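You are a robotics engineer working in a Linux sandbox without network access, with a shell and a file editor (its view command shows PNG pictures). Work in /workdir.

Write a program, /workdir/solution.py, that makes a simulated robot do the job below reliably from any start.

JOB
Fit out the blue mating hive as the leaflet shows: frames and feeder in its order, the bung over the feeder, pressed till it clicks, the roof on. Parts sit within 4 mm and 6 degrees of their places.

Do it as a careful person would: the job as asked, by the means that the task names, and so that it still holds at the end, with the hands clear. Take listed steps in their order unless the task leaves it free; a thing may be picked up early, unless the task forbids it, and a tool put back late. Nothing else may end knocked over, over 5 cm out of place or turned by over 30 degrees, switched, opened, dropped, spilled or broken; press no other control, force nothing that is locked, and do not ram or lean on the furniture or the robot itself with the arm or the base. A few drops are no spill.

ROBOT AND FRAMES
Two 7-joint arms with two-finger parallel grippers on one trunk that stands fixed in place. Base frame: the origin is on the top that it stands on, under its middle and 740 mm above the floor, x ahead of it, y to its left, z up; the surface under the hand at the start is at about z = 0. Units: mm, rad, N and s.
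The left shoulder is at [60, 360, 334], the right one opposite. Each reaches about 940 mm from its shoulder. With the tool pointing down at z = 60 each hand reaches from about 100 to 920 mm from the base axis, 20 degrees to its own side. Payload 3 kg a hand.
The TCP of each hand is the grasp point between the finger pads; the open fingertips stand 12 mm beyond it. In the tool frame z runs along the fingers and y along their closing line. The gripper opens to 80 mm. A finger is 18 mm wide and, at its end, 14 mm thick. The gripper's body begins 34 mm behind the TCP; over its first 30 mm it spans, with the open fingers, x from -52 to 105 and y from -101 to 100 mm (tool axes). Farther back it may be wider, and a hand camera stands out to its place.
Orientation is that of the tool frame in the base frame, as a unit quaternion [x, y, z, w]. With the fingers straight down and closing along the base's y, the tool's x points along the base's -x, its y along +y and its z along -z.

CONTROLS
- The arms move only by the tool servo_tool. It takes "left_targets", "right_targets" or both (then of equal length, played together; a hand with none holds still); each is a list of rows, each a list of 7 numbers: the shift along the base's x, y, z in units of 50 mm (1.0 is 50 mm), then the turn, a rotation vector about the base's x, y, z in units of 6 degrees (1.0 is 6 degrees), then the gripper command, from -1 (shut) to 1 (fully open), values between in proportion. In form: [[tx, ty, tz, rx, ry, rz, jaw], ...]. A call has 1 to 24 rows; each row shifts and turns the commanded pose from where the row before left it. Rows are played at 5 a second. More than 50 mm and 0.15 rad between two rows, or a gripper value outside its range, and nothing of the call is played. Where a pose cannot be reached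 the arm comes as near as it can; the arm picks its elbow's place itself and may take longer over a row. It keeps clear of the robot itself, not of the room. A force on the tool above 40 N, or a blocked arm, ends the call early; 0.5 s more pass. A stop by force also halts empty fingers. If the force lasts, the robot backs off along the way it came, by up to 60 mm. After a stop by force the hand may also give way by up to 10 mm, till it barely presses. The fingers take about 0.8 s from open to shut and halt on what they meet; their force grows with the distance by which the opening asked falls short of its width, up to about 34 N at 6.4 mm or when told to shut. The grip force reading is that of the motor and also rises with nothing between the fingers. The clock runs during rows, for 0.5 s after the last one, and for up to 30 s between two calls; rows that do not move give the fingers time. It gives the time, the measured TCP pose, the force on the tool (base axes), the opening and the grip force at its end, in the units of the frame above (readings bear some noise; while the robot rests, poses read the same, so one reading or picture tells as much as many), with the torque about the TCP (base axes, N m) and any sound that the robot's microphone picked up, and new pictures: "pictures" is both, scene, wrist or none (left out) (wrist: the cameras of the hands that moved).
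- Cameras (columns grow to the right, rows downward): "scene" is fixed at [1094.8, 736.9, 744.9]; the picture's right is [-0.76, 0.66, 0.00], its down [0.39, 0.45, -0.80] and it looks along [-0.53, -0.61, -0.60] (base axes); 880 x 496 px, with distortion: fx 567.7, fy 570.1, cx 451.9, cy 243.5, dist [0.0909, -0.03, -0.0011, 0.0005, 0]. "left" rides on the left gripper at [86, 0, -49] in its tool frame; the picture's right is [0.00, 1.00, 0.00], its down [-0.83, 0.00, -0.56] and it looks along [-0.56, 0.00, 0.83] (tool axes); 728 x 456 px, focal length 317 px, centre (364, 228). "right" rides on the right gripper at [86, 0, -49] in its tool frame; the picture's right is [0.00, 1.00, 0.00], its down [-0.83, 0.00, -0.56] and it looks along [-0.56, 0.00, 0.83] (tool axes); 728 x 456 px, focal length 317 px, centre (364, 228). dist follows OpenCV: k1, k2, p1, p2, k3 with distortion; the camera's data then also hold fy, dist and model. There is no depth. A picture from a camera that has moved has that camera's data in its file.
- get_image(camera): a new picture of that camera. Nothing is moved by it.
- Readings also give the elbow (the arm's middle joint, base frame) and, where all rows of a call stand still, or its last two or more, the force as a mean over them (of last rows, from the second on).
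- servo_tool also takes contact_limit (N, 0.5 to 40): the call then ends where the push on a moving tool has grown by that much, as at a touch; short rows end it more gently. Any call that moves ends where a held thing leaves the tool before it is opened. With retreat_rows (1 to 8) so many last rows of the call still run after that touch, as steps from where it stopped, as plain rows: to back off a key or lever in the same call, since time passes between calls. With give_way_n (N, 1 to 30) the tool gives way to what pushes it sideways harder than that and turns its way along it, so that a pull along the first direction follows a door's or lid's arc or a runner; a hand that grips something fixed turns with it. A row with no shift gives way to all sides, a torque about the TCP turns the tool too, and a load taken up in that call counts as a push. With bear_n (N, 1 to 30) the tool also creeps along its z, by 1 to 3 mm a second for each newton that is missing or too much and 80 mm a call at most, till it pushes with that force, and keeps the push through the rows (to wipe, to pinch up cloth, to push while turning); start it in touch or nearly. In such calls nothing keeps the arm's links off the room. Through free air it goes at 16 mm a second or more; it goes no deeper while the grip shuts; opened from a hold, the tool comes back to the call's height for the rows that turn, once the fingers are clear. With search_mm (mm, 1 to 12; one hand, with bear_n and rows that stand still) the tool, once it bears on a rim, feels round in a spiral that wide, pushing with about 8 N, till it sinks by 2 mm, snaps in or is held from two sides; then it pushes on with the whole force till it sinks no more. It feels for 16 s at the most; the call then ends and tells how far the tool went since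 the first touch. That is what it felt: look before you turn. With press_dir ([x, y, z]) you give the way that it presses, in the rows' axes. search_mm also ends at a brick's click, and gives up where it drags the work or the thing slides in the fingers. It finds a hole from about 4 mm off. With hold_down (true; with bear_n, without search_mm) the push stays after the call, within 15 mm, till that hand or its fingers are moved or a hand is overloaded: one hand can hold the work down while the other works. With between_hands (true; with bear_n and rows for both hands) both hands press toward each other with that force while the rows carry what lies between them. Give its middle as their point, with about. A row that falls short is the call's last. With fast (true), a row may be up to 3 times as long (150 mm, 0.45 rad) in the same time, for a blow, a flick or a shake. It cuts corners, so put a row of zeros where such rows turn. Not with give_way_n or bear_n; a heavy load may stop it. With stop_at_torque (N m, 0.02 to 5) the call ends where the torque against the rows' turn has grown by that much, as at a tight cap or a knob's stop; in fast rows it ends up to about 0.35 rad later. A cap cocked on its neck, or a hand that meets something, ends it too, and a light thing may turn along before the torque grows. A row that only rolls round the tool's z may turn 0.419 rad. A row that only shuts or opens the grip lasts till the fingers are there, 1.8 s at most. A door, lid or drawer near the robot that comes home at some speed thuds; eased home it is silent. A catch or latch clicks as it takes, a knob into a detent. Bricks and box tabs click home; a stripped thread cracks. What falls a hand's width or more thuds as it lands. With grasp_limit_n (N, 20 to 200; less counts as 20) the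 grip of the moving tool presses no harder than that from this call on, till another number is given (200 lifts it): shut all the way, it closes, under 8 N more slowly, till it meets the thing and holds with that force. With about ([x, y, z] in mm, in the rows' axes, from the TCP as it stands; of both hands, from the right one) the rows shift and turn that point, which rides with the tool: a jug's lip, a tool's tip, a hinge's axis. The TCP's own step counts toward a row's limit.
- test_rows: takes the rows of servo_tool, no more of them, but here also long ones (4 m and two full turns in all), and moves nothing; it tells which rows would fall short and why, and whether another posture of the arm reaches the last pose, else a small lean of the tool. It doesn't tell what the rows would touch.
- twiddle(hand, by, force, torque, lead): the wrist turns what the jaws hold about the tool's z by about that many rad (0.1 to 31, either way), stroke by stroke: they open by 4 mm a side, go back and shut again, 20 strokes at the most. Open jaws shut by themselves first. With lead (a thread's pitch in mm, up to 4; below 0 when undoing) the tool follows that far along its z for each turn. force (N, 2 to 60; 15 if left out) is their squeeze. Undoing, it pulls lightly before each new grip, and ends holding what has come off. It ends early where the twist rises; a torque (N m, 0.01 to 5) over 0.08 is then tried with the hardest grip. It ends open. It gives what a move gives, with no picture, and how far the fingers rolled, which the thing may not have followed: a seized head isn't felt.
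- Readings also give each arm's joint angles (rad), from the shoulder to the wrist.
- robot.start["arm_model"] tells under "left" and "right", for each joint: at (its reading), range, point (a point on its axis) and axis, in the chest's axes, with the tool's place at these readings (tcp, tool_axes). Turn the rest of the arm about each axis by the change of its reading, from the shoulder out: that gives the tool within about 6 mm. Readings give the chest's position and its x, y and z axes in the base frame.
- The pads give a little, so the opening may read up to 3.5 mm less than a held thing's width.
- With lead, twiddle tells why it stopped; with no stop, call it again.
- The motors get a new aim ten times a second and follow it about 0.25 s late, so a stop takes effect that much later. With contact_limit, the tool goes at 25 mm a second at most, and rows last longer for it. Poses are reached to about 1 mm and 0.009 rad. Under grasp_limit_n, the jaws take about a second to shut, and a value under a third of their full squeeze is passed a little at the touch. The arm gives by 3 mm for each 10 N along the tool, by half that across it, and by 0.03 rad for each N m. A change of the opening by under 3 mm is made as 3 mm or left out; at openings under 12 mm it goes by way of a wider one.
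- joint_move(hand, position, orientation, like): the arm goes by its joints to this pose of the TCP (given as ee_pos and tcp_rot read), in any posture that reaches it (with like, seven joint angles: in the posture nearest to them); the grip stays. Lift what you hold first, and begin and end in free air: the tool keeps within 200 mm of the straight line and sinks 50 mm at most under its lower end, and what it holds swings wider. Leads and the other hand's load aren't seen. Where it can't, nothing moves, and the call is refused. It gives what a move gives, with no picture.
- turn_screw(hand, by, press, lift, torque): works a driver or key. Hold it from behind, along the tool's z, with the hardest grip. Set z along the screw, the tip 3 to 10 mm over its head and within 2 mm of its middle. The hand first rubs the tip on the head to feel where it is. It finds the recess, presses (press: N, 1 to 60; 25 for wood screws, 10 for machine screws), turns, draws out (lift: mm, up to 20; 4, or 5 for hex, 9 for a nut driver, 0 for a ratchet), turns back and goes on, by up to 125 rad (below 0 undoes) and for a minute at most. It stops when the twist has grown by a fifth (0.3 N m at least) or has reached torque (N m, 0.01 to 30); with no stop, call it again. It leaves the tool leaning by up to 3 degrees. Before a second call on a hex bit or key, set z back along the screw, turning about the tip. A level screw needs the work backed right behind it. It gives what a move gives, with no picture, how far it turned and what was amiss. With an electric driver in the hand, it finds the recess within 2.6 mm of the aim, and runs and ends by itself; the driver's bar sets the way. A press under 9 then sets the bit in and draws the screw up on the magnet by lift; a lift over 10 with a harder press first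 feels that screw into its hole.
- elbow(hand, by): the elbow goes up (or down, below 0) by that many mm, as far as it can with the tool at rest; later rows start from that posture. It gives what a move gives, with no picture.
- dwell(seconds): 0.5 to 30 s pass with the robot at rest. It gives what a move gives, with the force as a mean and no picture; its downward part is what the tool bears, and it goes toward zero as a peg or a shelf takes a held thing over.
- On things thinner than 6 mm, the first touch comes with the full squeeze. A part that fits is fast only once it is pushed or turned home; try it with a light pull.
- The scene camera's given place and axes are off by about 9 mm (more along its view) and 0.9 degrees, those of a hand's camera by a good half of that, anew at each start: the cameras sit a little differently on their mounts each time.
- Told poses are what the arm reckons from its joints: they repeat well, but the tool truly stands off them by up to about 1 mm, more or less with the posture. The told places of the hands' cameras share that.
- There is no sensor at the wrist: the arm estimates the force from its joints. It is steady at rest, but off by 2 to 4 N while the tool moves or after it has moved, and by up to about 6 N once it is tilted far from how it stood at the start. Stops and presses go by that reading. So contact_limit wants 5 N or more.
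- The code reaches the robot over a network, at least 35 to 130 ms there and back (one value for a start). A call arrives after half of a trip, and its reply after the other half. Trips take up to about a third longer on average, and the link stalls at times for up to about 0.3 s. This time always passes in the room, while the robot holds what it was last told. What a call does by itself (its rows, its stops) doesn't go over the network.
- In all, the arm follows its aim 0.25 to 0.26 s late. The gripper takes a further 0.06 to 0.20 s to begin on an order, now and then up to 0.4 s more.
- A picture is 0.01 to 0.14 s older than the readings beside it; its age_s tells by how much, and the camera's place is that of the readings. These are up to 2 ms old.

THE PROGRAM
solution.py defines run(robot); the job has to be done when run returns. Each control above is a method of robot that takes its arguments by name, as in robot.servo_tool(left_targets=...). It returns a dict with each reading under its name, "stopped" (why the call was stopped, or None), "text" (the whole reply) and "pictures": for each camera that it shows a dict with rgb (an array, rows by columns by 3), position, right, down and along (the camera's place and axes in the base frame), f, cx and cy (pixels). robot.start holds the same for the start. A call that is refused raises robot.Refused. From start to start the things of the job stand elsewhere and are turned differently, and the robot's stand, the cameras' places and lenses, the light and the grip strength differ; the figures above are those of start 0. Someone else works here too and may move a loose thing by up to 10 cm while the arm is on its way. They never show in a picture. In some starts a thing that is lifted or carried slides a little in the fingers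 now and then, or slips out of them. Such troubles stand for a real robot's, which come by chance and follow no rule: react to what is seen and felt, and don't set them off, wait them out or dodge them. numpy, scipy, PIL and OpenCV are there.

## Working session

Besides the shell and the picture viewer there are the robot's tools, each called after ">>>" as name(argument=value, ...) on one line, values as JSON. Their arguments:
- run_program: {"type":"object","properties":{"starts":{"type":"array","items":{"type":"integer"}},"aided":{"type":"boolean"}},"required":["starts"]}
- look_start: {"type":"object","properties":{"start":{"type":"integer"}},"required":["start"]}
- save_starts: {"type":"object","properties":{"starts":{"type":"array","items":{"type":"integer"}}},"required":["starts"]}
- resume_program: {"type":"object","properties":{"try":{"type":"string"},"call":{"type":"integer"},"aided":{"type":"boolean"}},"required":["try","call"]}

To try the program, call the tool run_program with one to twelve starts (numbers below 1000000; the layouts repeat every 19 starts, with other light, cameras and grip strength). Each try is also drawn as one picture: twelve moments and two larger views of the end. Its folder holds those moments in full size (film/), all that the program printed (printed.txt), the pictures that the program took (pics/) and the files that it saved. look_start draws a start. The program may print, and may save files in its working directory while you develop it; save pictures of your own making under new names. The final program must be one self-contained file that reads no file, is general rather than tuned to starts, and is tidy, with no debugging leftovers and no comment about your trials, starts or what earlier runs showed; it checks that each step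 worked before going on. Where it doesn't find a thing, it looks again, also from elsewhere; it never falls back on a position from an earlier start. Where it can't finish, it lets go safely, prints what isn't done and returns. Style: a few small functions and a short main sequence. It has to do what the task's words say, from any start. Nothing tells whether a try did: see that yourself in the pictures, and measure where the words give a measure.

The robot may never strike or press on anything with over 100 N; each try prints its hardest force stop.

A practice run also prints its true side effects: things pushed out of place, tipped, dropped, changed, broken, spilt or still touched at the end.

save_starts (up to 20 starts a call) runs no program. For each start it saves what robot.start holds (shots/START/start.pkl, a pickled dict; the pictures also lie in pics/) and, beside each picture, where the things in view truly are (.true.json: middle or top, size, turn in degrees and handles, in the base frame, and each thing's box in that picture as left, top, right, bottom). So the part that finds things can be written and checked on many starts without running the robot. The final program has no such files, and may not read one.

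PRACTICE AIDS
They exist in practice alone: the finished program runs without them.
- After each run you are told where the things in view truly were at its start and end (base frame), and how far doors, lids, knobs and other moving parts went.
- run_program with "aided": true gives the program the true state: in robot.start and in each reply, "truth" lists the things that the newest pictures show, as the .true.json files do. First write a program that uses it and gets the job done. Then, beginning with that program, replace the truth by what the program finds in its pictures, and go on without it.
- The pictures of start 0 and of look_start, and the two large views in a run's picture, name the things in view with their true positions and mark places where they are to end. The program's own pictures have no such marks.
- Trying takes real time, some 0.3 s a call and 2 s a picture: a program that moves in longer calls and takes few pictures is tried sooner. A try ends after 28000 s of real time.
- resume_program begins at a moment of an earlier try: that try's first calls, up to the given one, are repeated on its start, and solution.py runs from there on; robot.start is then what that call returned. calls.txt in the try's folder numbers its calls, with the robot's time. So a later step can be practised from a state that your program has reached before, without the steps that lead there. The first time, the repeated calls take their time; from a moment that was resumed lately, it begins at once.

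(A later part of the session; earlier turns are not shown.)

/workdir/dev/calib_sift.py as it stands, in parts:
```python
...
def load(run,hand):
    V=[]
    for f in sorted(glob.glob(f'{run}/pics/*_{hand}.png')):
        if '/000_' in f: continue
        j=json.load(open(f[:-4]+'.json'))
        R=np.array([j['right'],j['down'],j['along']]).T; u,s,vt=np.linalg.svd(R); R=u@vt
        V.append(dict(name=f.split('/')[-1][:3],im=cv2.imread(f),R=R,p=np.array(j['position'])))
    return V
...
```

```bash
cd /workdir && cat src/s5_job.py
```

```text
# ---------------------------------------------------------------- finding things

LOOSE = (5, 5, 2, 1, 1, 5)            # spreads of a pose: of a thing that was roughly seen,
ASKEW = (5, 5, 4, 7, 7, 5)            # of one that may lean on something,
STANDING = (8, 8, .2, .05, .05, 3)    # of the hive on the table,
KNOWN = (2, 2, .6, .12, .12, .8)      # of a thing that was seen from near by,
PLACED = (1.5, 1, 1.5, 1, 1, 3)       # of a part that was let go in its host,
HELD = (1.5, .1, 1, .15, 1, .12)      # and of a part between the fingers, in the tool's axes
NEAR, FAR = (8, 5, 3, 2), (22, 14, 8, 5, 3, 2)


class Bench:
    """Both arms and the kit. One arm works at a time; the other waits at its side."""

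    def __init__(self, robot):
        self.arms = [Arm(robot, 'left'), Arm(robot, 'right')]
        self.kit = Kit()

    def park(self, arm):
        home = tool(320, 600 * arm.side, 430, arm.easy_yaw((320, 600 * arm.side)))
        if not close(arm.T, home, 30, 30):
            arm.travel(home, self.kit)

    def use(self, arm):
        self.park(self.arms[arm is self.arms[0]])
        return arm

    def look_down(self, x, y, distance=380, arm=None):
        """A view of a place on the table from above."""
        arm = arm or self.arms[int(y < -60)]
        poses = [arm.aimed((x, y, 0), distance, yaw, lean) for lean in (30, 15, 0) for yaw in (0, -60 * arm.side)]
        arm.set_opening(80)
        self.use(arm).travel(max(poses, key=lambda T: min(arm.ease(T), 15)), self.kit)
        return arm.look()


def best(marked):
    return max(marked, key=lambda pair: pair[0], default=(0, None))


def rate(kit, view, thing, shape, T):
    """Fits a thing's shape near the pose T; gives a mark from 0 to 1 and the fitted pose."""
    blockers = kit.placed(thing)
    guess = Guess(shape, T, LOOSE)
    fit([view], [guess], blockers, (5, 3, 2))
    if any(norm(at[:3, 3] - guess.T[:3, 3]) < 8 and other.colour == shape.colour for other, at in blockers):
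        return 0, guess.T
    shown = view.shows(apply(guess.T, top_probes(shape)[0]), view.eye, blockers).mean()
    return guess.support * (1 + tint(view, shape, guess.T, blockers)) / 2 * min(1, .5 + .6 * shown), guess.T


def candidates(kit, view, thing, heights):
    """Poses at which an upright thing may be in this view."""
    if thing in kit.frames[:-1] and thing.local is None:
        return [kit.frames[-1].T @ pose(40 * k) for k in range(-5, 6)]
    found = [T for z in heights for T in search(view, thing.shape, z, view.area, thing.turn, 5)]
    if thing is kit.stand:
        for T in search(view, BUNG, kit.bung.floor, view.area, 1, 3):
            found += search(view, STAND, 0, T[:2, 3:] + (-60, 60), 360, 2)
    if thing in (kit.stand, kit.crown):
        found += [T @ pose(yaw=180) for T in found]
    if thing is kit.bung:
        found.append(kit.stand.T @ pose(-50, 0, thing.floor))
    if thing.local is not None:
        found += [thing.T, *(thing.outside(seat, 0) for seat in thing.seats())]
    return found


def spot(kit, views, thing):
    """The mark and the pose of the best match for a thing. One that was lost may lie on the table or the hive."""
    matches, grounds = [], () if thing.local is None or thing is kit.hive else (5, 158)
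    for view in views:
        heights = [thing.floor + error for error in ((0, -12, 12) if view.slack[0] > 1 else (0,))]
        matches += [rate(kit, view, thing, thing.shape, T) for T in candidates(kit, view, thing, [*heights, *grounds])]
        for handle, z in product(thing.handles, grounds):
            for T in search(view, handle.fallen, z, view.area, 360, 3) if handle.fallen else ():
                mark, T = rate(kit, view, thing, handle.fallen, T)
                matches.append((mark - .03, T @ handle.lie))
    return best(matches)


def find(bench, thing, views=()):
    """Finds a thing in the given views or from other places; a doubtful match gets a closer look."""
    places = [] if thing.local is None else [thing.T[:2, 3]]
    places += [(x, y, 470) for x in (540, 400) for y in (150, 520, -250)]
    for views in chain([views], ([bench.look_down(*place)] for place in places)):
        mark, T = spot(bench.kit, views, thing)
        if .45 < mark < .74:
            x, y, _ = T[:3, 3]
            again, other = spot(bench.kit, [bench.look_down(x, y + 110 * np.sign(y - 200), 360)], thing)
            mark, T = (mark + again) / 2 + .12 if again and close(T, other, 6, 360) else again, other
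        if mark > .66:
            return thing.put(T)
    raise Setback(f'the {thing.name} is not to be seen')


def measure(kit, view, thing, starts, sigma=LOOSE):
    """Fits a thing that is expected near one of these poses; gives the share of its edges found and the pose."""
    fits, shifts = [], [(0, 0, NEAR), (0, 0, FAR), (7, 0, NEAR), (-7, 0, NEAR), (0, 7, NEAR), (0, -7, NEAR)]
    for (x, y, reaches), T in product(shifts, starts):
        guess = Guess(thing.shape, pose(x, y) @ T, sigma, pose(*T[:3, 3]))
        fit([view], [guess], kit.placed(thing), reaches)
        fits.append((guess.support, guess.T))
        if guess.support > .85:
            break
    return best(fits)


def refresh(bench, thing, arm=None):
    """Measures a thing that lies flat anew."""
    view = bench.look_down(*thing.T[:2, 3], 420, arm)
    support, T = measure(bench.kit, view, thing, [thing.flat()], STANDING)
    if support > .65:
        thing.put(T)
    else:
        find(bench, thing, [view])


def calibrate(bench, arm, overview):
    """Measures how the camera truly sits on the hand, from views of the hive from several sides."""
    hive, views = bench.kit.hive, [overview]
    middle = apply(hive.T, [0, 0, 100])
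    for turn, wish in ((90, 0), (0, 25), (-90, -5)):
        poses = [arm.aimed(middle, 320, arm.easy_yaw(middle) + turn * arm.side, lean)
                 for lean in sorted(range(-25, 45, 5), key=lambda lean: abs(lean - wish))]
        bench.use(arm).travel(max(poses, key=lambda T: min(arm.ease(T), 25)), bench.kit)
        views.append(arm.look())

    def trial(offset, turn):
        mount = arm.mount @ pose(z=offset[2])
        for view in views:
            view.eye = view.tool @ mount
        guess = Guess(hive.shape, pose(*hive.T[:2, 3] + offset[:2], hive.floor, heading(hive.T) + turn), STANDING)
        mount = mount @ fit(views, [guess], reaches=(16, 10, 6, 4, 3, 2))
        return 2 * guess.found - guess.sought, (guess, mount)

    spread = np.diag([9, 9, 14])
    for offsets in ([(0, 0, 0)], [*spread, *-spread], [*spread, *-spread]):
        guess, arm.mount = best(trial(offset, turn) for offset in offsets for turn in (0, 180))[1]
        hive.put(guess.T)
        if guess.support > .85:
            break
    if guess.support < .7:
        raise Setback(f'the {arm.name} camera could not be calibrated')
    overview.eye = overview.tool @ arm.mount
    arm.slack = overview.slack = (.5, .15)


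def survey(bench):
    """Calibrates both cameras and finds all things."""
    kit, views = bench.kit, []
    for arm, y in zip(bench.arms[::-1], (-230, 340)):
        arm.travel(arm.aimed((510, y, 0), 540, 0, 30), kit)
        views.append(arm.look())
    find(bench, kit.hive, views)
    for arm, view in zip(bench.arms[::-1], views):
        calibrate(bench, arm, view)
    for thing in (kit.stand, kit.frames[-1], *kit.parts):
        if thing.local is None:
            find(bench, thing, views)
    kit.mat = apply(kit.slide.T, SLIDE.middle)[:2]
    for frame in kit.frames:
        kit.things.append(Thing('rack', RACK_BAY, 0, 180))
        kit.things[-1].put(frame.T)


# ---------------------------------------------------------------- taking and putting

def hand_room(kit, part, handle, T):
    """How much room the hand has at this pose; the fingers need less than its body."""
    body, tips = apply(T, HAND.points), apply(T, finger_points(handle.opening))
    return min(kit.room(body, part), kit.room(tips, part) + 8, body[:, 2].min() - 10, tilt(T) - 115)


def canted(angle):
    """A sideways tilt of the tool about its pads."""
    return pose(z=8) @ pose(roll=angle) @ pose(z=-8)


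def plan(bench, part, handles, goals):
    """The best way to take a part to one of the goals, each a list of poses: (arm, handle, hold, cant), its index."""
    kit, choices = bench.kit, []
    for handle, (dislike, hold) in ((h, hold) for h in handles if h.suits(part.T) for hold in h.holds()):
        rooms = {cant: hand_room(kit, part, handle, part.T @ hold @ canted(cant)) for cant in handle.cants}
        cant = max(rooms, key=lambda cant: min(rooms[cant], 7) - abs(cant) / 20)
        start = part.T @ hold @ canted(cant)
        for k, goal in enumerate(goals if rooms[cant] > 3 else []):
            room = min(rooms[cant], *(hand_room(kit, part, handle, T @ hold) for T in goal))
            way = step_between(part.T, goal[0])
            for arm in bench.arms if room > -4 else []:
                poses = start, raised(start, 60), *(T @ hold for T in goal)
                ease = min(min(arm.ease(T), 2 * kit.room(arm.wrist(T), part) - 12) for T in poses)
                mark = 2 * min(room, 14) + min(ease, 30) - dislike - (norm(way[:2]) + norm(way[3:])) / 30
                if ease > 0:
                    choices.append((mark + 5 * (arm.side > 0), ((arm, handle, hold, canted(cant)), k)))
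    return best(choices)[1]


def confirm(bench, arm, part):
    """Measures a part from close by; tells whether it is about where it was expected."""
    view, expected = arm.look(), part.T
    starts = [expected, part.flat()] if tilt(expected) < 25 else [expected]
    support, T = measure(bench.kit, view, part, starts)
    if support < .7:
        support, T = best([(support + .05, T), measure(bench.kit, view, part, starts, ASKEW)])
    if support < .6:
        find(bench, part)
        return False
    part.put(pose(*T[:3, 3], heading(expected)) if part.turn == 1 and tilt(T) < 25 else T)
    return close(expected, part.T, 12, 8)


def take(bench, part, arm, handle, hold, cant):
    """Takes a part and lifts it; tells False where it has been moved."""
    arm.handle, arm.clicked = handle, False
    arm.set_opening(handle.opening)
    bench.use(arm).travel(raised(part.T @ hold @ cant, 60), bench.kit)
    if not confirm(bench, arm, part):
        return False
    grasp = part.T @ hold @ cant
    arm.move(raised(grasp, 35))
    if arm.feel(grasp, 5) > 3:
        arm.move(raised(arm.T, 50))
        raise Setback(f'something is in the way of the {part.name}')
    arm.fingers(0)
    if abs(arm.opening - handle.width + .5) > 2.5:
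        let_go(arm)
        raise Setback(f'the fingers missed the {part.name}')
    if part.home is None or handle.fallen or part.T[2, 3] < part.floor + 25:
        part.home = part.T
    arm.load = part
    part.put(arm.T @ centred(inv(arm.T @ inv(cant)) @ part.T, hold), arm)
    arm.follow([raised(arm.T, 5), *arm.line(raised(arm.T, 10), raised(arm.T @ inv(cant), 24), 15, 6)])
    return True


def centred(grip, hold):
    """The part's pose in the tool's axes once the fingers have shut and squared it."""
    x, _, z, _, pitch, _ = step_between(np.eye(4), grip @ hold)
    return pose(x, 0, z, pitch=pitch) @ inv(hold)


def release(arm):
    if arm.load:
        arm.load.put(arm.load.T)
        arm.load = None
    arm.fingers(arm.handle.opening)


def let_go(arm):
    """Opens the fingers and lifts the hand off the part."""
    release(arm)
    arm.move(raised(arm.T, 60) @ pose(z=-10))


def set_down(bench, arm, part, goal):
    """Stands the held part at a pose, or on what it meets there."""
    target = goal @ inv(part.local)
    arm.travel(raised(target, 25 + part.droop), bench.kit)
    above = arm.feel(raised(target, -1), 2.5, 7)
    if part.droop and above > 6:    # it hangs nose down, and lies flat as it is drawn backward
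        arm.feel(pose(*goal[:3, 1] * -above) @ target, 2, 15)
    let_go(arm)


def shift(bench, part, *choices):
    """Lays a part at one of the poses in the first of these lists that has one within reach."""
    for _ in range(3):
        plans = ((plan(bench, part, part.handles, [[T] for T in goals]), goals) for goals in choices)
        (grip, k), goals = next((found for found in plans if found[0]), ((None, None), None))
        if not grip:
            break
        if take(bench, part, *grip):
            return set_down(bench, grip[0], part, goals[k])
    raise Setback(f'the {part.name} cannot be taken')


def on_mat(kit, part, turn, yaws):
    """Free places on the slide's mat for a part that is turned like this."""
    poses = (pose(*kit.mat + (0, aside), 10, yaw) @ part.shape.lying(turn) for aside, yaw in product((0, 45, 90), yaws))
    return [T for T in poses if kit.room(apply(T, part.shape.points), part) > 5]


def stand_up(bench, part):
    """Turns a fallen part upright, or from its back on its side; it may tip the last of the way by itself."""
    for lie in [handle.lie for handle in part.handles if handle.suits(part.T)][:1]:
        turn = (90 if tilt(lie) > 120 else 0) - tilt(lie)
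        shift(bench, part, *(on_mat(bench.kit, part, pose(pitch=turn + rest) @ lie, range(0, 360, 30))
                             for rest in (0, 10, 20)))
    find(bench, part)


# ---------------------------------------------------------------- fitting

NUDGES = [(0, 0, 0), (.5, .8, 1), (-.5, -.8, -1), (-1, 1.2, 2), (1, -1.2, -2)]


def line_up(kit, arm, part):
    """Measures the held part and its host in one picture; tells whether the host is where it was."""
    view, trials = arm.look(), []
    for sunk, looser in ((0, 1), (3, 1.5), (6, 1.5), (0, 4)):
        held = Guess(part.shape, raised(part.T, -sunk), np.multiply(HELD, looser), arm.T)
        host = Guess(part.host.shape, part.host.flat(), np.multiply(KNOWN, (looser, looser, 1, 1, 1, looser)))
        fit([view], [held, host], kit.placed(part, part.host), FAR if looser > 2 else (12, *NEAR))
        trials.append((held.support + host.support - looser / 25, (held, host)))
        if min(held.support, host.support) > .78:
            break
    held, host = best(trials)[1]
    if held.support < .53:
        arm.move(raised(arm.T, 40))
        raise Setback(f'the {part.name} has shifted in the fingers')
    part.put(held.T, arm)
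    if host.support > .55:
        part.host.put(host.T, part.host.parent)
    return host.support > .55 or host.sought < 30


def enter_corner_first(arm, part, seat):
    """Lowers one corner of a snug board into its host, draws it into the host's corner and levels it."""
    corner = pose(*part.shape.corners.max(0)[:2])
    steps = (-3, 13, 2, 4), (-3, 3, 2, 4), (2.5, 3, 2, 4), (2.5, 3, 0, 4), (2.5, 3, 0, 0), (1, -1, 0, 0)
    poses = [part.outside(seat, height) @ corner @ pose(aside, aside, 0, 0, pitch, -roll) @ inv(part.local @ corner)
             for aside, height, pitch, roll in steps]
    arm.move(poses[0])
    arm.play([T for A, B in pairwise(poses) for T in [*arm.line(A, B, 2.5, 1), B]], contact_limit=14)


def enter_straight(arm, part, seat, nudge):
    """Moves the part in along its way, aside by the nudge; a peg that meets the rim feels round for its hole."""
    def target(distance):
        aside = part.host.T[:3, :3] @ (nudge * (1 - np.abs(part.way)))
        return pose(*aside) @ part.outside(seat, distance) @ inv(part.local)

    arm.move(target(part.stops[1] - 3))
    arm.feel(target(max(part.depth - 8, part.short, 1)), 1.8, 8)
    if part.peg and part.distance(seat) > part.depth - 3:
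        arm.play([arm.T] * 3, bear_n=8, search_mm=3, press_dir=[0, 0, -1])
        return
    for force in (9, 12):
        if part.short + 1.5 < part.distance(seat) < part.depth - 3:
            arm.feel(target(part.short - .5), 4 if part.depth > 30 else 1.5, force)


def insert(kit, arm, part, seat):
    """Brings the held part to its seat; where it is blocked, it backs off and lines up anew."""
    far, near = part.stops
    arm.travel(part.outside(seat, far) @ inv(part.local), kit)
    for nudge in NUDGES if line_up(kit, arm, part) else []:
        arm.move(part.outside(seat, near) @ inv(part.local), 20)
        line_up(kit, arm, part)
        if part is kit.crown:
            enter_corner_first(arm, part, seat)
        else:
            enter_straight(arm, part, seat, nudge)
        if arm.clicked or part.distance(seat) < part.short + (2.5 if part.short else 4.5):
            return
    arm.move(part.outside(seat, far) @ inv(part.local), 20)
    raise Setback(f'the {part.name} does not find its seat')


def press(arm, bung, seat):
    """Presses the held bung down and lets go of it; tells whether it clicked."""
    arm.play([arm.T] * 8, bear_n=30, press_dir=[0, 0, -1])
    for step in (1, 2):
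        if not arm.clicked:
            arm.play(arm.line(arm.T, raised(arm.T, -16), step))
    let_go(arm)
    if arm.clicked:
        bung.put(bung.outside(seat, 0), bung.host)
    return arm.clicked


def push_home(bench, part, arm=None):
    """Pushes the end of a part's handle with the shut fingertips."""
    touch = raised(tool(0, part.shape.corners[:, 1].min() - 12, 2.5, 90, part.handles[0].leans[0]), 15)
    start = part.outside(part.seat, part.distance(part.seat) + 8) @ touch
    if arm:
        release(arm)
        arm.move(start)
    else:
        arm = bench.use(max(bench.arms, key=lambda arm: arm.ease(start)))
        arm.travel(start, bench.kit)
    arm.fingers(0)
    arm.feel(part.outside(part.seat, -1) @ touch, 2, 12)
    arm.move(pose(*part.host.T[:3, :3] @ part.way * 10) @ arm.T)
    arm.move(raised(arm.T, 60))
    return seated(bench.kit, arm, part, part.seat)


def seated(kit, arm, part, seat):
    """Looks whether the part sits in its seat, and notes where it is."""
    view, guesses = arm.look(), []
    for distance in (0, 5, 10):
        own, host = Guess(part.shape, part.outside(seat, distance), PLACED), Guess(part.host.shape, part.host.T, KNOWN)
        fit([view], [own, host], kit.placed(part, part.host))
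        guesses.append((own.support - distance / 150, (own, host)))
    own, host = best(guesses)[1]
    part.put(own.T)
    if own.support < .55:
        raise Setback(f'the {part.name} is not seen in its place')
    if host.support > .55:
        part.host.put(host.T, part.host.parent)
    return part.settle(3 if host.support > .55 else 8)


def clear_front(bench):
    """Makes room for the slide: the hive's front turned outward, the block on the crown board."""
    kit = bench.kit
    hive, block, slide, crown = kit.hive, kit.block, kit.slide, kit.crown
    lane = np.mgrid[-85:86:10, -290:-100:10, 15:16].reshape(3, -1).T
    needed = np.vstack([lane, apply(block.seat @ pose(y=-block.short) @ block.hold(), HAND.points)])
    if abs(wrap(heading(hive.T) - 90)) > 20 or kit.room(apply(hive.T, needed), hive, block, slide) < -4:
        y = hive.T[1, 3]
        views = [bench.look_down(450, y + side, 450) for side in (-150, 120)]
        covered = covered_table(views, kit.placed(), ((270, 540), (y - 290, y + 290)))
        hand = apply(slide.T @ next(slide.handles[1].holds())[1], HAND.points)

        def free(T):
            room = min(kit.room(apply(T, needed), hive, block, slide) + 8, 3 * hive.shape.gap(T, covered),
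                       kit.room(apply(T, hive.shape.corners), hive), hive.shape.gap(T, hand))
            return room - norm(T[:2, 3] - (400, y)) / 100

        places = (pose(x, y + dy, 0, 90) for x in range(360, 421, 5) for dy in range(-120, 121, 4))
        shift(bench, hive, [max(places, key=free)])
        refresh(bench, hive)
    if block.shape.gap(block.T, apply(hive.T, lane)) < 5:
        refresh(bench, crown)
        shift(bench, block, [crown.T @ pose(x, 0, 8, 90 - heading(crown.T)) for x in (-85, 75)])


def plan_fitting(bench, part):
    goals = [[part.outside(seat, d) for d in (part.stops[0], part.short)] for seat in part.seats()]
    return plan(bench, part, part.handles[:1], goals)


def make_ready(bench, part):
    """Lays a part on the slide's mat, turned so that it can be taken with the hold that fits it in."""
    now, places = part.T, []
    for T in on_mat(bench.kit, part, pose(), range(0, 181, 15)):
        part.put(T)
        if plan_fitting(bench, part):
            places.append(T)
    part.put(now)
    shift(bench, part, places)


def install(bench, part):
    """Takes a part to its seat and tells whether it sits there; False also where it was only made ready."""
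    kit = bench.kit
    if part is not kit.bung and part.settle():
        return True
    if tilt(part.T) > 25:
        return stand_up(bench, part)
    if part.short:
        distance = part.distance(part.seat)
        if distance < part.depth - 3 and close(part.T, part.outside(part.seat, distance), 5, 8):
            return push_home(bench, part)
    if part is kit.slide:
        clear_front(bench)
    choice = plan_fitting(bench, part)
    if not choice and part.short:
        return make_ready(bench, part)
    if not choice:
        raise Setback(f'the {part.name} cannot be taken')
    grip, k = choice
    arm, seat = grip[0], part.seats()[k]
    if part is kit.roof:
        refresh(bench, kit.hive, arm)
    if not take(bench, part, *grip):
        return False
    insert(kit, arm, part, seat)
    if part.short:
        return push_home(bench, part, arm)
    if part is kit.bung:
        return press(arm, part, seat)
    let_go(arm)
    return seated(kit, arm, part, seat)


def put_back(bench):
    """Stands what the hands hold where it was taken from or, failing that, on what lies beneath it."""
    for arm in bench.arms:
        if arm.load:
            with suppress(Setback):
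                set_down(bench, arm, arm.load, arm.load.home)
        if arm.load:
            arm.feel(raised(arm.T, 15 - arm.T[2, 3]), 4, 7)
            let_go(arm)


def attempt(bench, part):
    """Installs a part; after a setback it looks for the hive and the part again and starts anew."""
    lost = False
    for _ in range(9):
        try:
            if lost:
                put_back(bench)
                refresh(bench, bench.kit.hive)
                find(bench, part)
            lost = False
            if install(bench, part):
                return
        except Setback as trouble:
            print(f'Trying again, as {trouble}.')
            lost = True
    raise Setback(f'the {part.name} would not go into its place')


def run(robot):
    bench = Bench(robot)
    to_do = list(bench.kit.parts)
    try:
        survey(bench)
        while to_do:
            attempt(bench, to_do[0])
            to_do.pop(0)
    except (Setback, robot.Refused) as trouble:
        print(f'Stopped, as {trouble}. Not fitted:', ', '.join(part.name for part in to_do))
    with suppress(Setback, robot.Refused):
        put_back(bench)
        for arm in bench.arms:
            bench.park(arm)
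```

```bash
cd /workdir && cat dev/build.py dev/hook.py dev/ed.py dev/tr.sh && ls dev v | head -150 && ls runs 2>/dev/null | head -40; ls
```

```text
# python3 dev/build.py [final | only=<layout>:<i,j,..>;... | state=<file>]
import sys,glob,base64,pickle
src=''.join(open(f).read() for f in sorted(glob.glob('/workdir/src/s[1-9]*.py')))
if 'final' not in sys.argv:
    cfg=''
    for a in sys.argv[1:]:
        k,v=a.split('=',1)
        if k=='only':
            for item in v.split(';'):
                l,ids=item.split(':'); key=0 if l=='*' else round(pickle.load(open(f'/workdir/shots/{l}/start.pkl','rb'))['left_ee_pos'][1])
                cfg+=f"DEV['ONLY'][{key}]={[int(i) for i in ids.split(',') if i]}\n"
        if k=='drop': cfg+=f"DEV['DROP']=[{v}]\n"
        if k=='seed': cfg+=f"DEV['SEED']={v}\n"
        if k=='repeat': cfg+=f"DEV['REPEAT'],DEV['ERR']={v}\n"
        if k=='state': cfg+=f"DEV['STATE']={base64.b64encode(open(v,'rb').read())!r}\n"
    src+=open('/workdir/dev/hook.py').read().replace('#DEVCONFIG\n',cfg)
open('/workdir/solution.py','w').write(src); compile(src,'s','exec'); print(len(src.splitlines()),'lines')


# ================================================================ DEV ONLY
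import pickle, sys, time, zlib, traceback, base64
np.set_printoptions(suppress=True, linewidth=200, precision=1, floatmode='fixed')
DEV = dict(ONLY={}, STATE=None, TRIES=2)
#DEVCONFIG
TR = open('trace.txt', 'w', buffering=1)
def tr(*a): print(*a, file=TR)
def P6(T): return np.r_[T[:3, 3], Rotation.from_matrix(T[:3, :3]).as_euler('ZYX', degrees=True)]
class Recorder:
    def __init__(s, robot):
        s.robot, s.start, s.Refused, s.n, s.t, s.truth = robot, robot.start, robot.Refused, 0, 0, None
        s.f = open('log.pkl', 'wb'); s.dump('start', {}, robot.start)
    def dump(s, name, args, r):
        q = dict(r); q['pictures'] = {c: {**p, 'rgb': zlib.crc32(np.ascontiguousarray(p['rgb']).tobytes())} for c, p in (r.get('pictures') or {}).items()}
        pickle.dump((name, args, q), s.f); s.f.flush()
    def __getattr__(s, name):
        def call(**args):
            names = [f.name for f in traceback.extract_stack()]
            if name == 'servo_tool' and DEV.get('NOW') and 'insert' in names and 'travel' in names:
                key = [k for k in args if k.endswith('_targets')][0]; rows = [list(r) for r in args[key]]; w = DEV.pop('NOW')
                k = int(RNG.integers(0, max(1, len(rows) - 2))); tr(f'    DROP at row {k} of {len(rows)}')
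                rows = rows[:k + 3]
                for r in rows[k:]: r[6] = min(1., (w + 14) / 40 - 1)
                r = s.robot.servo_tool(**{key: rows}); s.n += 1; s.dump(name, {key: rows}, r)
                args = {key: [[0, 0, 0, 0, 0, 0, -1.]]}
            r = getattr(s.robot, name)(**args); s.n += 1; s.dump(name, args, r)
            st = '>'.join(f.name for f in traceback.extract_stack()[:-1] if f.name not in ('run', 'attempt', 'install', 'play', 'follow', '<module>', 'look', 'main', 'dev_run') and f.filename == run.__code__.co_filename)
            if name == 'get_image':
                tr(f'#{s.n} {st} PIC {args["camera"]}'); s.truth = r.get('truth')
            else:
                s.t = r['time_s']; hs = [h for h in ('left', 'right') if args.get(h + '_targets') or args.get('hand') == h] or ['left']
                for h in hs:
                    T = pose(*r[h + '_ee_pos']); T[:3, :3] = Rotation.from_quat(r[h + '_tcp_rot']).as_matrix()
                    o = {k: v for k, v in args.items() if not k.endswith('_targets') and v}
                    extra = {k: v for k, v in r.items() if not k.startswith(('stops so', 'stopped in', 'left', 'right', 'chest', 'pictures', 'text', 'time_s', 'truth', 'taken')) and v is not None}
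                    tr(f'#{s.n} t{s.t:.0f} {st} {h[0]}{len(args.get(h + "_targets", []))}', o or '', np.r_[T[:3, 3], tool_angles(T)], 'F', np.array(r[h + '_force']), 'w', r[h + '_gripper_width'], extra or '')
            return r
        return call
_fit = fit
def fit(views, guesses, *a, **k):
    before = [g.T for g in guesses]; out = _fit(views, guesses, *a, **k); who = sys._getframe(1).f_code.co_name
    if who not in ('rate', 'trial', 'measure'):
        for g, B in zip(guesses, before): tr(f'    {who} {g.shape.colour} {g.found}/{g.sought}', P6(g.T), 'moved', step_between(np.eye(4), inv(B) @ g.T))
        if len(guesses) == 2: tr('    rel', P6(inv(guesses[1].T) @ guesses[0].T))
    return out
_put = Thing.put
def put(s, T, parent=None):
    who = sys._getframe(1).f_code.co_name; _put(s, T, parent)
    L = sys._getframe(1).f_locals
    if who in ('find', 'confirm', 'refresh', 'calibrate') and parent is None: tr(f'    put {who} {s.name}', P6(T), 'mark %.2f' % L.get('mark', L.get('support', 0)))
Thing.put = put
_attempt = attempt
def state(bench):
    k = bench.kit; idx = lambda p: None if p is None else p.name if isinstance(p, Arm) else k.things.index(p)
    return dict(arms=[(a.mount, a.jaw) for a in bench.arms], things=[(t.local, idx(t.parent)) for t in k.things], homes=[getattr(t, 'home', None) for t in k.things], mat=k.mat)
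def restore(bench, S):
    k = bench.kit
    for a, (m, j) in zip(bench.arms, S['arms']): a.mount, a.jaw, a.slack = m, j, (.5, .15)
    while len(k.things) < len(S['things']): k.things.append(Thing('rack', RACK_BAY, 0, 180))
    for t, (l, p) in zip(k.things, S['things']): t.local, t.parent = l, None if p is None else k.things[p]
    for t, h in zip(k.things, S['homes']): t.home = h
    k.mat = S['mat'] if 'mat' in S else apply(k.slide.home, SLIDE.middle)[:2]
    for t in k.things:
        if t.parent is not None: t.floor = t.host.floor + t.seat[2, 3]; t.shape = t.fitted or t.shape
def attempt(bench, part):
    R = bench.arms[0].robot; i = bench.kit.parts.index(part)
    only = DEV['ONLY'].get(round(R.start['left_ee_pos'][1]), DEV['ONLY'].get(0))
    if only is not None and i not in only: return
    pickle.dump(state(bench), open(f'state_{i}_{R.n}.pkl', 'wb')); tr(f'=== {i} {part.name} from call {R.n}')
    if i in DEV.get('DROP', ()): DEV['NOW'] = part.handles[0].width
    try: _attempt(bench, part)
    except Setback as e:
        if 'DROP' not in DEV: raise
        print('FAILED', e); put_back(bench)
    finally: print(f'{i}@{R.t:.0f}', end=' ')
_insert, _line_up = insert, line_up
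def insert(kit, arm, part, seat):
    global line_up
    rng = np.random.default_rng(1); R = arm.robot
    def line_up(kit, arm, part):
        ok = _line_up(kit, arm, part); e = rng.normal(0, 1, 3) * DEV['ERR']; count[0] += 1
        if ok: part.host.put(part.host.T @ pose(e[0], e[1], 0, .4 * e[2]), part.host.parent); tr('    ERR', e)
        return ok
    for k in range(DEV.get('REPEAT', 0)):
        count = [0]
        try: _insert(kit, arm, part, seat); print(f'{count[0] - 1}({part.distance(seat):.1f})', end=' ')
        except Setback: print('X', end=' '); continue
        arm.move(raised(arm.T, part.stops[0] - part.distance(seat)), 15)
    line_up = _line_up; _insert(kit, arm, part, seat)
_run = run
def run(robot):
    global survey
    if DEV['STATE']:
        S = pickle.loads(base64.b64decode(DEV['STATE'])); survey = lambda bench: restore(bench, S)
        robot.start['pictures'] = {h: dict(position=[0, 0, 0], right=[1, 0, 0], down=[0, 1, 0], along=[0, 0, 1], rgb=np.zeros(1)) for h in ('left', 'right')}
    global RNG; RNG = np.random.default_rng(int(robot.start['pictures']['left']['rgb'].sum()) + DEV.get('SEED', 0))
    _run(Recorder(robot))
class Ed:
    def __init__(s,p): s.p='/workdir/'+p; s.s=open(s.p).read()
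    def rep(s,a,b):
        assert s.s.count(a)==1,(s.s.count(a),a); s.s=s.s.replace(a,b); return s.save()
    def between(s,a,b,new):
        i=s.s.index(a); j=s.s.index(b,i) if b else len(s.s); s.s=s.s[:i]+new+s.s[j:]; return s.save()
    def save(s): open(s.p,'w').write(s.s); return s
G,P,S,A,J=[Ed('src/'+f) for f in ('s1_geom.py','s2_parts.py','s3_see.py','s4_arm.py','s5_job.py')]
#!/bin/bash
# compact trace: dev/tr.sh run from to
sed -E 's/"(left|right) joints allow[^]]*\],? ?//; s/.stops so far.: .[^N]*N.,? ?//; s/\{.fast.: True\}/fast/; s/\{.contact_limit.: ([0-9]+)\}/cl\1/; s/, .stopped in row [0-9]+ \([a-z ]*\).: ("[^"]*"|\x27[^\x27]*\x27)//; s/stopped in row ([0-9]+) \([a-z ]*\): /r\1 /; s/the force on the tool changed by as much as was asked[^"]*/TOUCH/; s/; the commanded pose[^\x27"]*//; s/\{\}//; s/ +/ /g; s/\[ /[/g; s/-0\.0([] ])/0\1/g; s/\.0([] ])/\1/g' /workdir/runs/$1*/trace.txt | awk -v a=${2:-0} -v b=${3:-9999} '/^#/{n=substr($1,2)+0} n>=a&&n<=b' | cut -c1-${W:-200}
dev:
armx.py
build.py
calib_sift.py
cmp.py
dims.py
dv.py
e1.py
e2.py
e3.py
e4.py
ed.py
exp_head.py
hook.py
lib0.py
marg.py
meas.py
mock.py
mocks.sh
moved.py
p1_geom.py
p3_fit.py
sheet.py
tr.sh

v:
a.png
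all.txt
b.png
c.png
col.pkl
d.png
dims.pkl
e1.py
e2.py
e3.py
e4.py
e5.py
ed1.py
ed2.py
ed3.py
ed4.py
ed5.py
m0.png
m1.png
m1.py
m1.txt
m2.png
m2.txt
m3.png
mock.png
o1.txt
o2.txt
pegs.pkl
plot.py
s.png
sets.pkl
src_009
src_015
src_016a
t.py
t1.py
t10.py
t11.py
t12.py
t13.py
t2.py
t20.py
t21.py
t22.py
t23.py
t24.py
t25.py
t26.py
t27.py
t28.py
t29.py
t3.py
t30.py
t31.py
t32.py
t4.py
t40.py
t41.py
t42.py
t5.py
t50.py
t51.py
t52.py
t53.py
t54.py
t55.py
t56.py
t57.py
t58.py
t6.py
t7.py
t8.py
t9.py
tab.py
002_start5
003_start0
004_start0
005_start10
005_start13
005_start15
005_start2
005_start5
005_start9
006_start8
007_start0
007_start1
007_start6
007_start9
008_start0
008_start12
008_start18
008_start5
009_start19
009_start20
009_start21
009_start22
009_start23
009_start26
009_start31
009_start34
010_start38
010_start39
010_start40
010_start41
010_start42
010_start43
010_start44
010_start45
010_start46
010_start47
010_start48
010_start49
011_start49
012_start49
dev
pics
runs
shots
solution.py
src
start0
v
```

```bash
cd /workdir && cat dev/dv.py | head -80; python3 - <<'E'
import json,glob
for l in range(19):
    f=f'/workdir/shots/{l}/pics/000_scene.true.json'
    try: d=json.load(open(f))
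    except Exception as e:
        print(l,glob.glob(f'/workdir/shots/{l}/*')); continue
    if l==0: print(json.dumps(d)[:2500])
E
```

```text
# dev helpers on top of the solution's source parts
import sys,json,glob,pickle,time,os
for _f in sorted(glob.glob('/workdir/src/s[1-9]*.py')): exec(compile(open(_f).read(),_f,'exec'))
np.set_printoptions(suppress=True,linewidth=200,precision=2)
def loadpic(f):
    j=json.load(open(f[:-4]+'.json')); j['rgb']=cv2.imread(f)[...,::-1]; return j
CAMERA=pose(86,0,-49,90,0,-34.3)
def mkview(j,mount=np.eye(4),opening=80):
    told=pose(*j['position']); told[:3,:3]=Rotation.from_matrix(np.array([j['right'],j['down'],j['along']]).T).as_matrix()
    return View(j,told@inv(CAMERA),CAMERA@mount,opening)
def loadviews(run,mounts=None,opening=80,first=False):
    V={}
    for f in sorted(glob.glob(f'{run}/pics/*.png')):
        n,h=f.split('/')[-1][:-4].split('_')
        if h=='scene' or (n=='000' and not first): continue
        v=mkview(loadpic(f),mounts[h] if mounts else np.eye(4),opening); v.hand=h; V[int(n),h[0]]=v
    return V
def mounts0():
    cal=pickle.load(open('/workdir/runs/003_start0/cal.pkl','rb'))
    return {h:twist(np.r_[x[:3],np.degrees(x[3:6])]) for h,x in cal.items()}
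def untwist(T): return step_between(np.eye(4),T)
def draw(v,items,crop=True,sc=2,eye=None,blockers=(),r=1):
    eye=v.eye if eye is None else eye
    im=cv2.resize((255*(v.rgb[...,::-1]/255)**.7).astype(np.uint8),None,fx=sc,fy=sc,interpolation=cv2.INTER_CUBIC); A=[np.zeros((0,2))]
    for k,(sh,T) in enumerate(items):
        i,px,n,o=visible_edges(v,eye,sh,T,[*items[:k],*items[k+1:],*blockers]); A.append(px)
        for p in px: cv2.circle(im,tuple(((p+.5)*sc*16-8).astype(int)),int(16*r),[(255,255,0),(255,0,255),(0,255,0)][k%3],-1,cv2.LINE_AA,4)
    A=np.vstack(A)
    if crop and len(A):
        a=np.maximum(A.min(0)-12,0)*sc; b=(A.max(0)+12)*sc; im=im[int(a[1]):int(b[1]),int(a[0]):int(b[0])]
    return im
def stack(ims,horiz=False):
    if horiz: return stack([i.transpose(1,0,2) for i in ims]).transpose(1,0,2)
    w=max(i.shape[1] for i in ims)
    return np.vstack([np.pad(i,((0,4),(0,w-i.shape[1]),(0,0))) for i in ims])
def flow(ims,W=1500):
    rows=[[]]
    for i in ims:
        if rows[-1] and sum(j.shape[1]+4 for j in rows[-1])+i.shape[1]>W: rows.append([])
        rows[-1].append(i)
    return stack([stack(r,True) for r in rows])
def ortho(v,T,ex,ey,o,xr,yr,sc,grid=10,eye=None):
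    X,Y=np.meshgrid(np.arange(xr[0],xr[1],1/sc),np.arange(yr[1],yr[0],-1/sc))
    uv=v.project(apply(T,np.array(o)+X[...,None]*np.array(ex)+Y[...,None]*np.array(ey)),v.eye if eye is None else eye).astype(np.float32)
    im=cv2.remap(np.ascontiguousarray(v.rgb[...,::-1]),uv[...,0],uv[...,1],cv2.INTER_CUBIC).clip(0,255)
    im=(255*(im/255.)**.7).astype(np.uint8); g=im.copy()
    for x in range(int(np.ceil(xr[0]/grid))*grid,int(xr[1]),grid):
        c=int(round((x-xr[0])*sc)); cv2.line(g,(c,0),(c,im.shape[0]),(0,255,255),1)
        if sc*grid>35 or x%(2*grid)==0:
            for q in (im,g): cv2.putText(q,str(x),(c+1,10),0,.35,(0,255,0),1)
    for y in range(int(np.ceil(yr[0]/grid))*grid,int(yr[1]),grid):
        c=int(round((yr[1]-y)*sc)); cv2.line(g,(0,c),(im.shape[1],c),(0,255,255),1)
        for q in (im,g): cv2.putText(q,str(y),(0,c-1),0,.35,(0,255,0),1)
    return cv2.addWeighted(im,.72,g,.28,0)
EX,EY,EZ=np.eye(3)
def truth(start):
    """true poses (my origins) of a layout"""
    T={}
    for c in ('scene','left','right'):
        for t in json.load(open(f'/workdir/shots/{start%19}/pics/000_{c}.true.json'))['things']:
            T[t['name'],tuple(t['centre'])]=t
    out=[]
    for (n,c),t in T.items():
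        P=pose(c[0],c[1],t['foot_top_z'][0],t['yaw'])
        if n=='hive body': out.append(('hive',P@pose(y=9)))
        elif n=='floor slide': out.append(('slide',P@pose(y=-42)))
        elif n=='entrance block': out.append(('block',pose(c[0],c[1],10,t['yaw'])@pose(y=5)))
        elif 'frame' in n: out.append(({'y':'yellow','b':'brown','f':'green'}[n[0]],raised(P,94)))
        elif n=='crown board': out.append(('crown',P))
        elif n=='queen cage': out.append(('cage',P))
        elif n=='cork bung': out+=[('bung',P),('stand',pose(c[0],c[1],0,t['yaw']-90)@pose(50))]
        elif n=='hive roof': out.append(('roof',pose(c[0],c[1],10,t['yaw'])))
    return out
SH=dict(hive=hive_shape(),slide=SLIDE,block=BLOCK,yellow=frame_shape('yellow'),brown=frame_shape('brown'),green=frame_shape('green'),crown=crown_shape(),cage=CAGE,bung=BUNG,stand=STAND,roof=roof_shape())
def loadsets():
    out=[]
    for st,k,rgb,T,eye in pickle.load(open('/workdir/v/sets.pkl','rb')):
        out.append((st,k,View(dict(rgb=rgb,f=317,cx=364,cy=228),T,inv(T)@eye,80)))
    return out
TURN=dict(hive=180,slide=360,block=360,yellow=180,brown=180,green=180,crown=360,cage=180,bung=1,stand=360,roof=180)
{"time_s": 0.0, "things": [{"name": "hive body", "centre": [410.0, -4.0, 79.0], "size": [268.0, 174.0, 157.0], "yaw": 90.0, "tilt": 0, "foot_top_z": [0.0, 157.0], "box": [394, 153, 540, 292]}, {"name": "floor slide", "centre": [612.0, -42.0, 21.0], "size": [151.0, 176.0, 22.0], "yaw": -97.0, "tilt": 0, "foot_top_z": [10.0, 32.0], "box": [319, 249, 413, 314]}, {"name": "entrance block", "centre": [620.0, 115.0, 20.0], "size": [78.0, 49.0, 20.0], "yaw": 1.0, "tilt": 0, "foot_top_z": [10.0, 30.0], "box": [403, 304, 442, 336]}, {"name": "yellow wax frame", "centre": [431.0, 294.0, 69.0], "size": [18.0, 134.0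, 94.0], "yaw": 98.0, "tilt": 0, "foot_top_z": [22.0, 116.0], "box": [542, 260, 593, 338]}, {"name": "brown comb frame", "centre": [441.0, 215.0, 69.0], "size": [18.0, 134.0, 94.0], "yaw": 98.0, "tilt": 0, "foot_top_z": [22.0, 116.0], "box": [503, 243, 555, 317]}, {"name": "brown comb frame", "centre": [420.0, 374.0, 69.0], "size": [18.0, 134.0, 94.0], "yaw": 98.0, "tilt": 0, "foot_top_z": [22.0, 116.0], "box": [582, 280, 635, 361]}, {"name": "yellow wax frame", "centre": [414.0, 413.0, 69.0], "size": [18.0, 134.0, 94.0], "yaw": 98.0, "tilt": 0, "foot_top_z": [22.0, 116.0], "box": [603, 289, 657, 372]}, {"name": "yellow wax frame", "centre": [436.0, 255.0, 69.0], "size": [18.0, 134.0, 94.0], "yaw": 98.0, "tilt": 0, "foot_top_z": [22.0, 116.0], "box": [521, 252, 573, 327]}, {"name": "frame feeder", "centre": [425.0, 334.0, 69.0], "size": [24.0, 134.0, 94.0], "yaw": 98.0, "tilt": 0, "foot_top_z": [22.0, 116.0], "box": [559, 270, 613, 350]}, {"name": "crown board", "centre": [601.0, 441.0, 24.0], "size": [248.0, 137.0, 28.0], "yaw": 90.0, "tilt": 0, "foot_top_z": [10.0, 38.0], "box": [474, 356, 664, 500]}, {"name": "queen cage", "centre": [628.0, -197.0, 46.0], "size": [22.0, 44.0, 72.0], "yaw": -175.0, "tilt": 0, "foot_top_z": [10.0, 82.0], "box": [313, 214, 334, 250]}, {"name": "hive roof", "centre": [536.0, -438.0, 49.0], "size": [292.0, 184.0, 78.0], "yaw": -76.0, "tilt": 0, "foot_top_z": [10.0, 88.0], "box": [237, 150, 376, 219]}, {"name": "cork bung", "centre": [488.0, -191.0, 32.0], "size": [34.0, 34.0, 22.0], "yaw": 90.0, "tilt": 0, "foot_top_z": [21.0, 43.0], "box": [373, 208, 388, 222]}, {"name": "right hive board", "centre": [517.0, 326.0, 54.0], "size": [260.0, 336.0, 108.0], "yaw": 98.0, "tilt": 0, "foot_top_z": [0.0, 108.0], "box": [421, 243, 666, 477]}, {"name":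 "front hive board", "centre": [600.0, 2.0, 5.0], "size": [280.0, 160.0, 10.0], "yaw"
```

```bash
cd /workdir && python3 - <<'E'
import json,glob
for l in range(19):
    T={}
    for c in ('scene','left','right'):
        for t in json.load(open(f'/workdir/shots/{l}/pics/000_{c}.true.json'))['things']: T[t['name']]=t
    if l==0: print(list(T))
    def s(n):
        for k in T:
            if n in k:
                t=T[k]; return f"{n[:6]} {int(t['centre'][0])},{int(t['centre'][1])},y{int(t['yaw'])}"
        return n+' -'
    print(l,' | '.join(s(n) for n in ('leaflet','hive body','cork','queen','front hive','feeder','roof')))
E
```

```text
['hive body', 'floor slide', 'entrance block', 'yellow wax frame', 'brown comb frame', 'frame feeder', 'crown board', 'queen cage', 'hive roof', 'cork bung', 'right hive board', 'front hive board', 'stone dish']
0 leaflet - | hive b 410,-4,y90 | cork 488,-191,y90 | queen 628,-197,y-175 | front  600,2,y90 | feeder 425,334,y98 | roof 536,-438,y-76
1 leaflet - | hive b 392,190,y92 | cork 473,-29,y96 | queen 632,-1,y-128 | front  595,211,y84 | feeder 391,553,y87 | roof 571,-252,y139
2 leaflet - | hive b 416,-93,y90 | cork 486,-342,y96 | queen 649,-331,y85 | front  611,-99,y92 | feeder 393,247,y92 | roof 494,-543,y94
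3 leaflet - | hive b 401,215,y90 | cork 458,-45,y101 | queen 621,-26,y69 | front  597,189,y90 | feeder 392,541,y108 | roof 527,-187,y-169
4 leaflet - | hive b 383,235,y88 | cork 439,-51,y94 | queen 598,-153,y-56 | front  604,214,y92 | feeder 390,541,y91 | roof 444,-260,y94
5 leaflet - | hive b 307,277,y179 | cork 478,-54,y93 | queen 568,-49,y93 | front  588,213,y80 | feeder 401,544,y90 | roof 526,-203,y-177
6 leafle 219,-68,y88 | hive b 412,247,y88 | cork 489,-37,y95 | queen 579,-30,y95 | front hive - | feeder 394,589,y95 | roof 596,-260,y128
7 leaflet - | hive b 389,218,y91 | cork 487,-61,y80 | queen 638,-107,y-90 | front  599,193,y85 | feeder 417,533,y101 | roof 519,-253,y-24
8 leaflet - | hive b 371,250,y92 | cork 451,-5,y92 | queen 604,15,y36 | front  575,239,y87 | feeder 353,632,y84 | roof 487,-213,y122
9 leaflet - | hive b 397,239,y86 | cork 434,-76,y100 | queen 613,-69,y-14 | front  598,168,y91 | feeder 419,551,y89 | roof 557,-217,y-172
10 leaflet - | hive b 396,236,y88 | cork 457,-31,y93 | queen 627,-17,y17 | front  610,174,y93 | feeder 413,558,y91 | roof 594,-216,y-85
11 leaflet - | hive b 404,12,y91 | cork 473,-242,y91 | queen 644,-215,y-75 | front  614,-9,y91 | feeder 402,378,y75 | roof 474,-453,y-78
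12 leafle 215,-85,y89 | hive b 404,231,y89 | cork 496,-2,y88 | queen 662,17,y-134 | front  600,202,y90 | feeder 444,544,y90 | roof 567,-197,y94
13 leaflet - | hive b 389,241,y89 | cork 458,-54,y90 | queen 641,-28,y16 | front  591,167,y85 | feeder 314,651,y70 | roof 546,-259,y82
14 leafle 219,-86,y91 | hive b 395,238,y91 | cork 480,11,y88 | queen 643,21,y85 | front hive - | feeder 394,560,y100 | roof 507,-225,y-109
15 leaflet - | hive b 320,279,y-18 | cork 499,-45,y87 | queen 651,-33,y175 | front  588,217,y89 | feeder 384,581,y94 | roof 525,-257,y-61
16 leaflet - | hive b 397,-12,y93 | cork 493,-235,y84 | queen 583,-245,y84 | front  596,5,y86 | feeder 388,362,y97 | roof 517,-391,y174
17 leaflet - | hive b 393,-21,y93 | cork 477,-261,y91 | queen 641,-244,y-159 | front  612,-10,y92 | feeder 403,395,y84 | roof 521,-411,y-179
18 leaflet - | hive b 331,277,y169 | cork 459,-40,y92 | queen 549,-37,y92 | front  593,178,y91 | feeder 405,574,y101 | roof 564,-202,y176
```

View /workdir/start0/pics/000_scene.png

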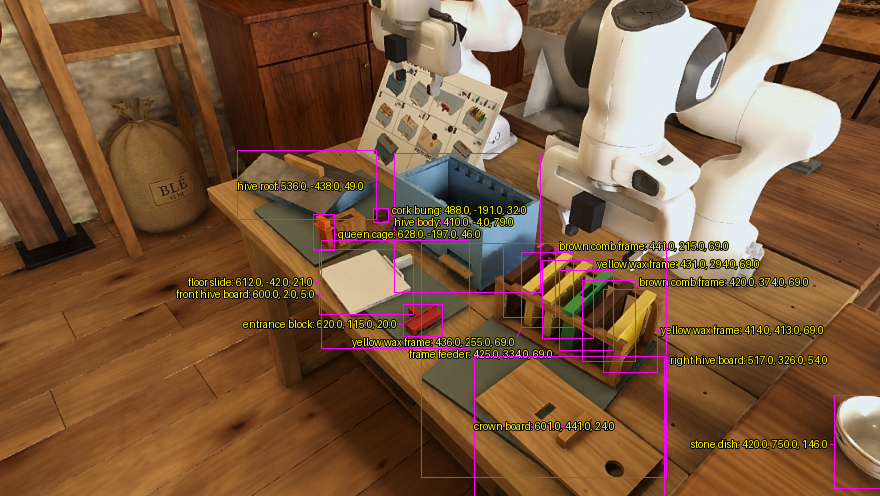

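```bash
cd /workdir && cp -r src v/src_017 && python3 dev/build.py
```

```text
1350 lines
```

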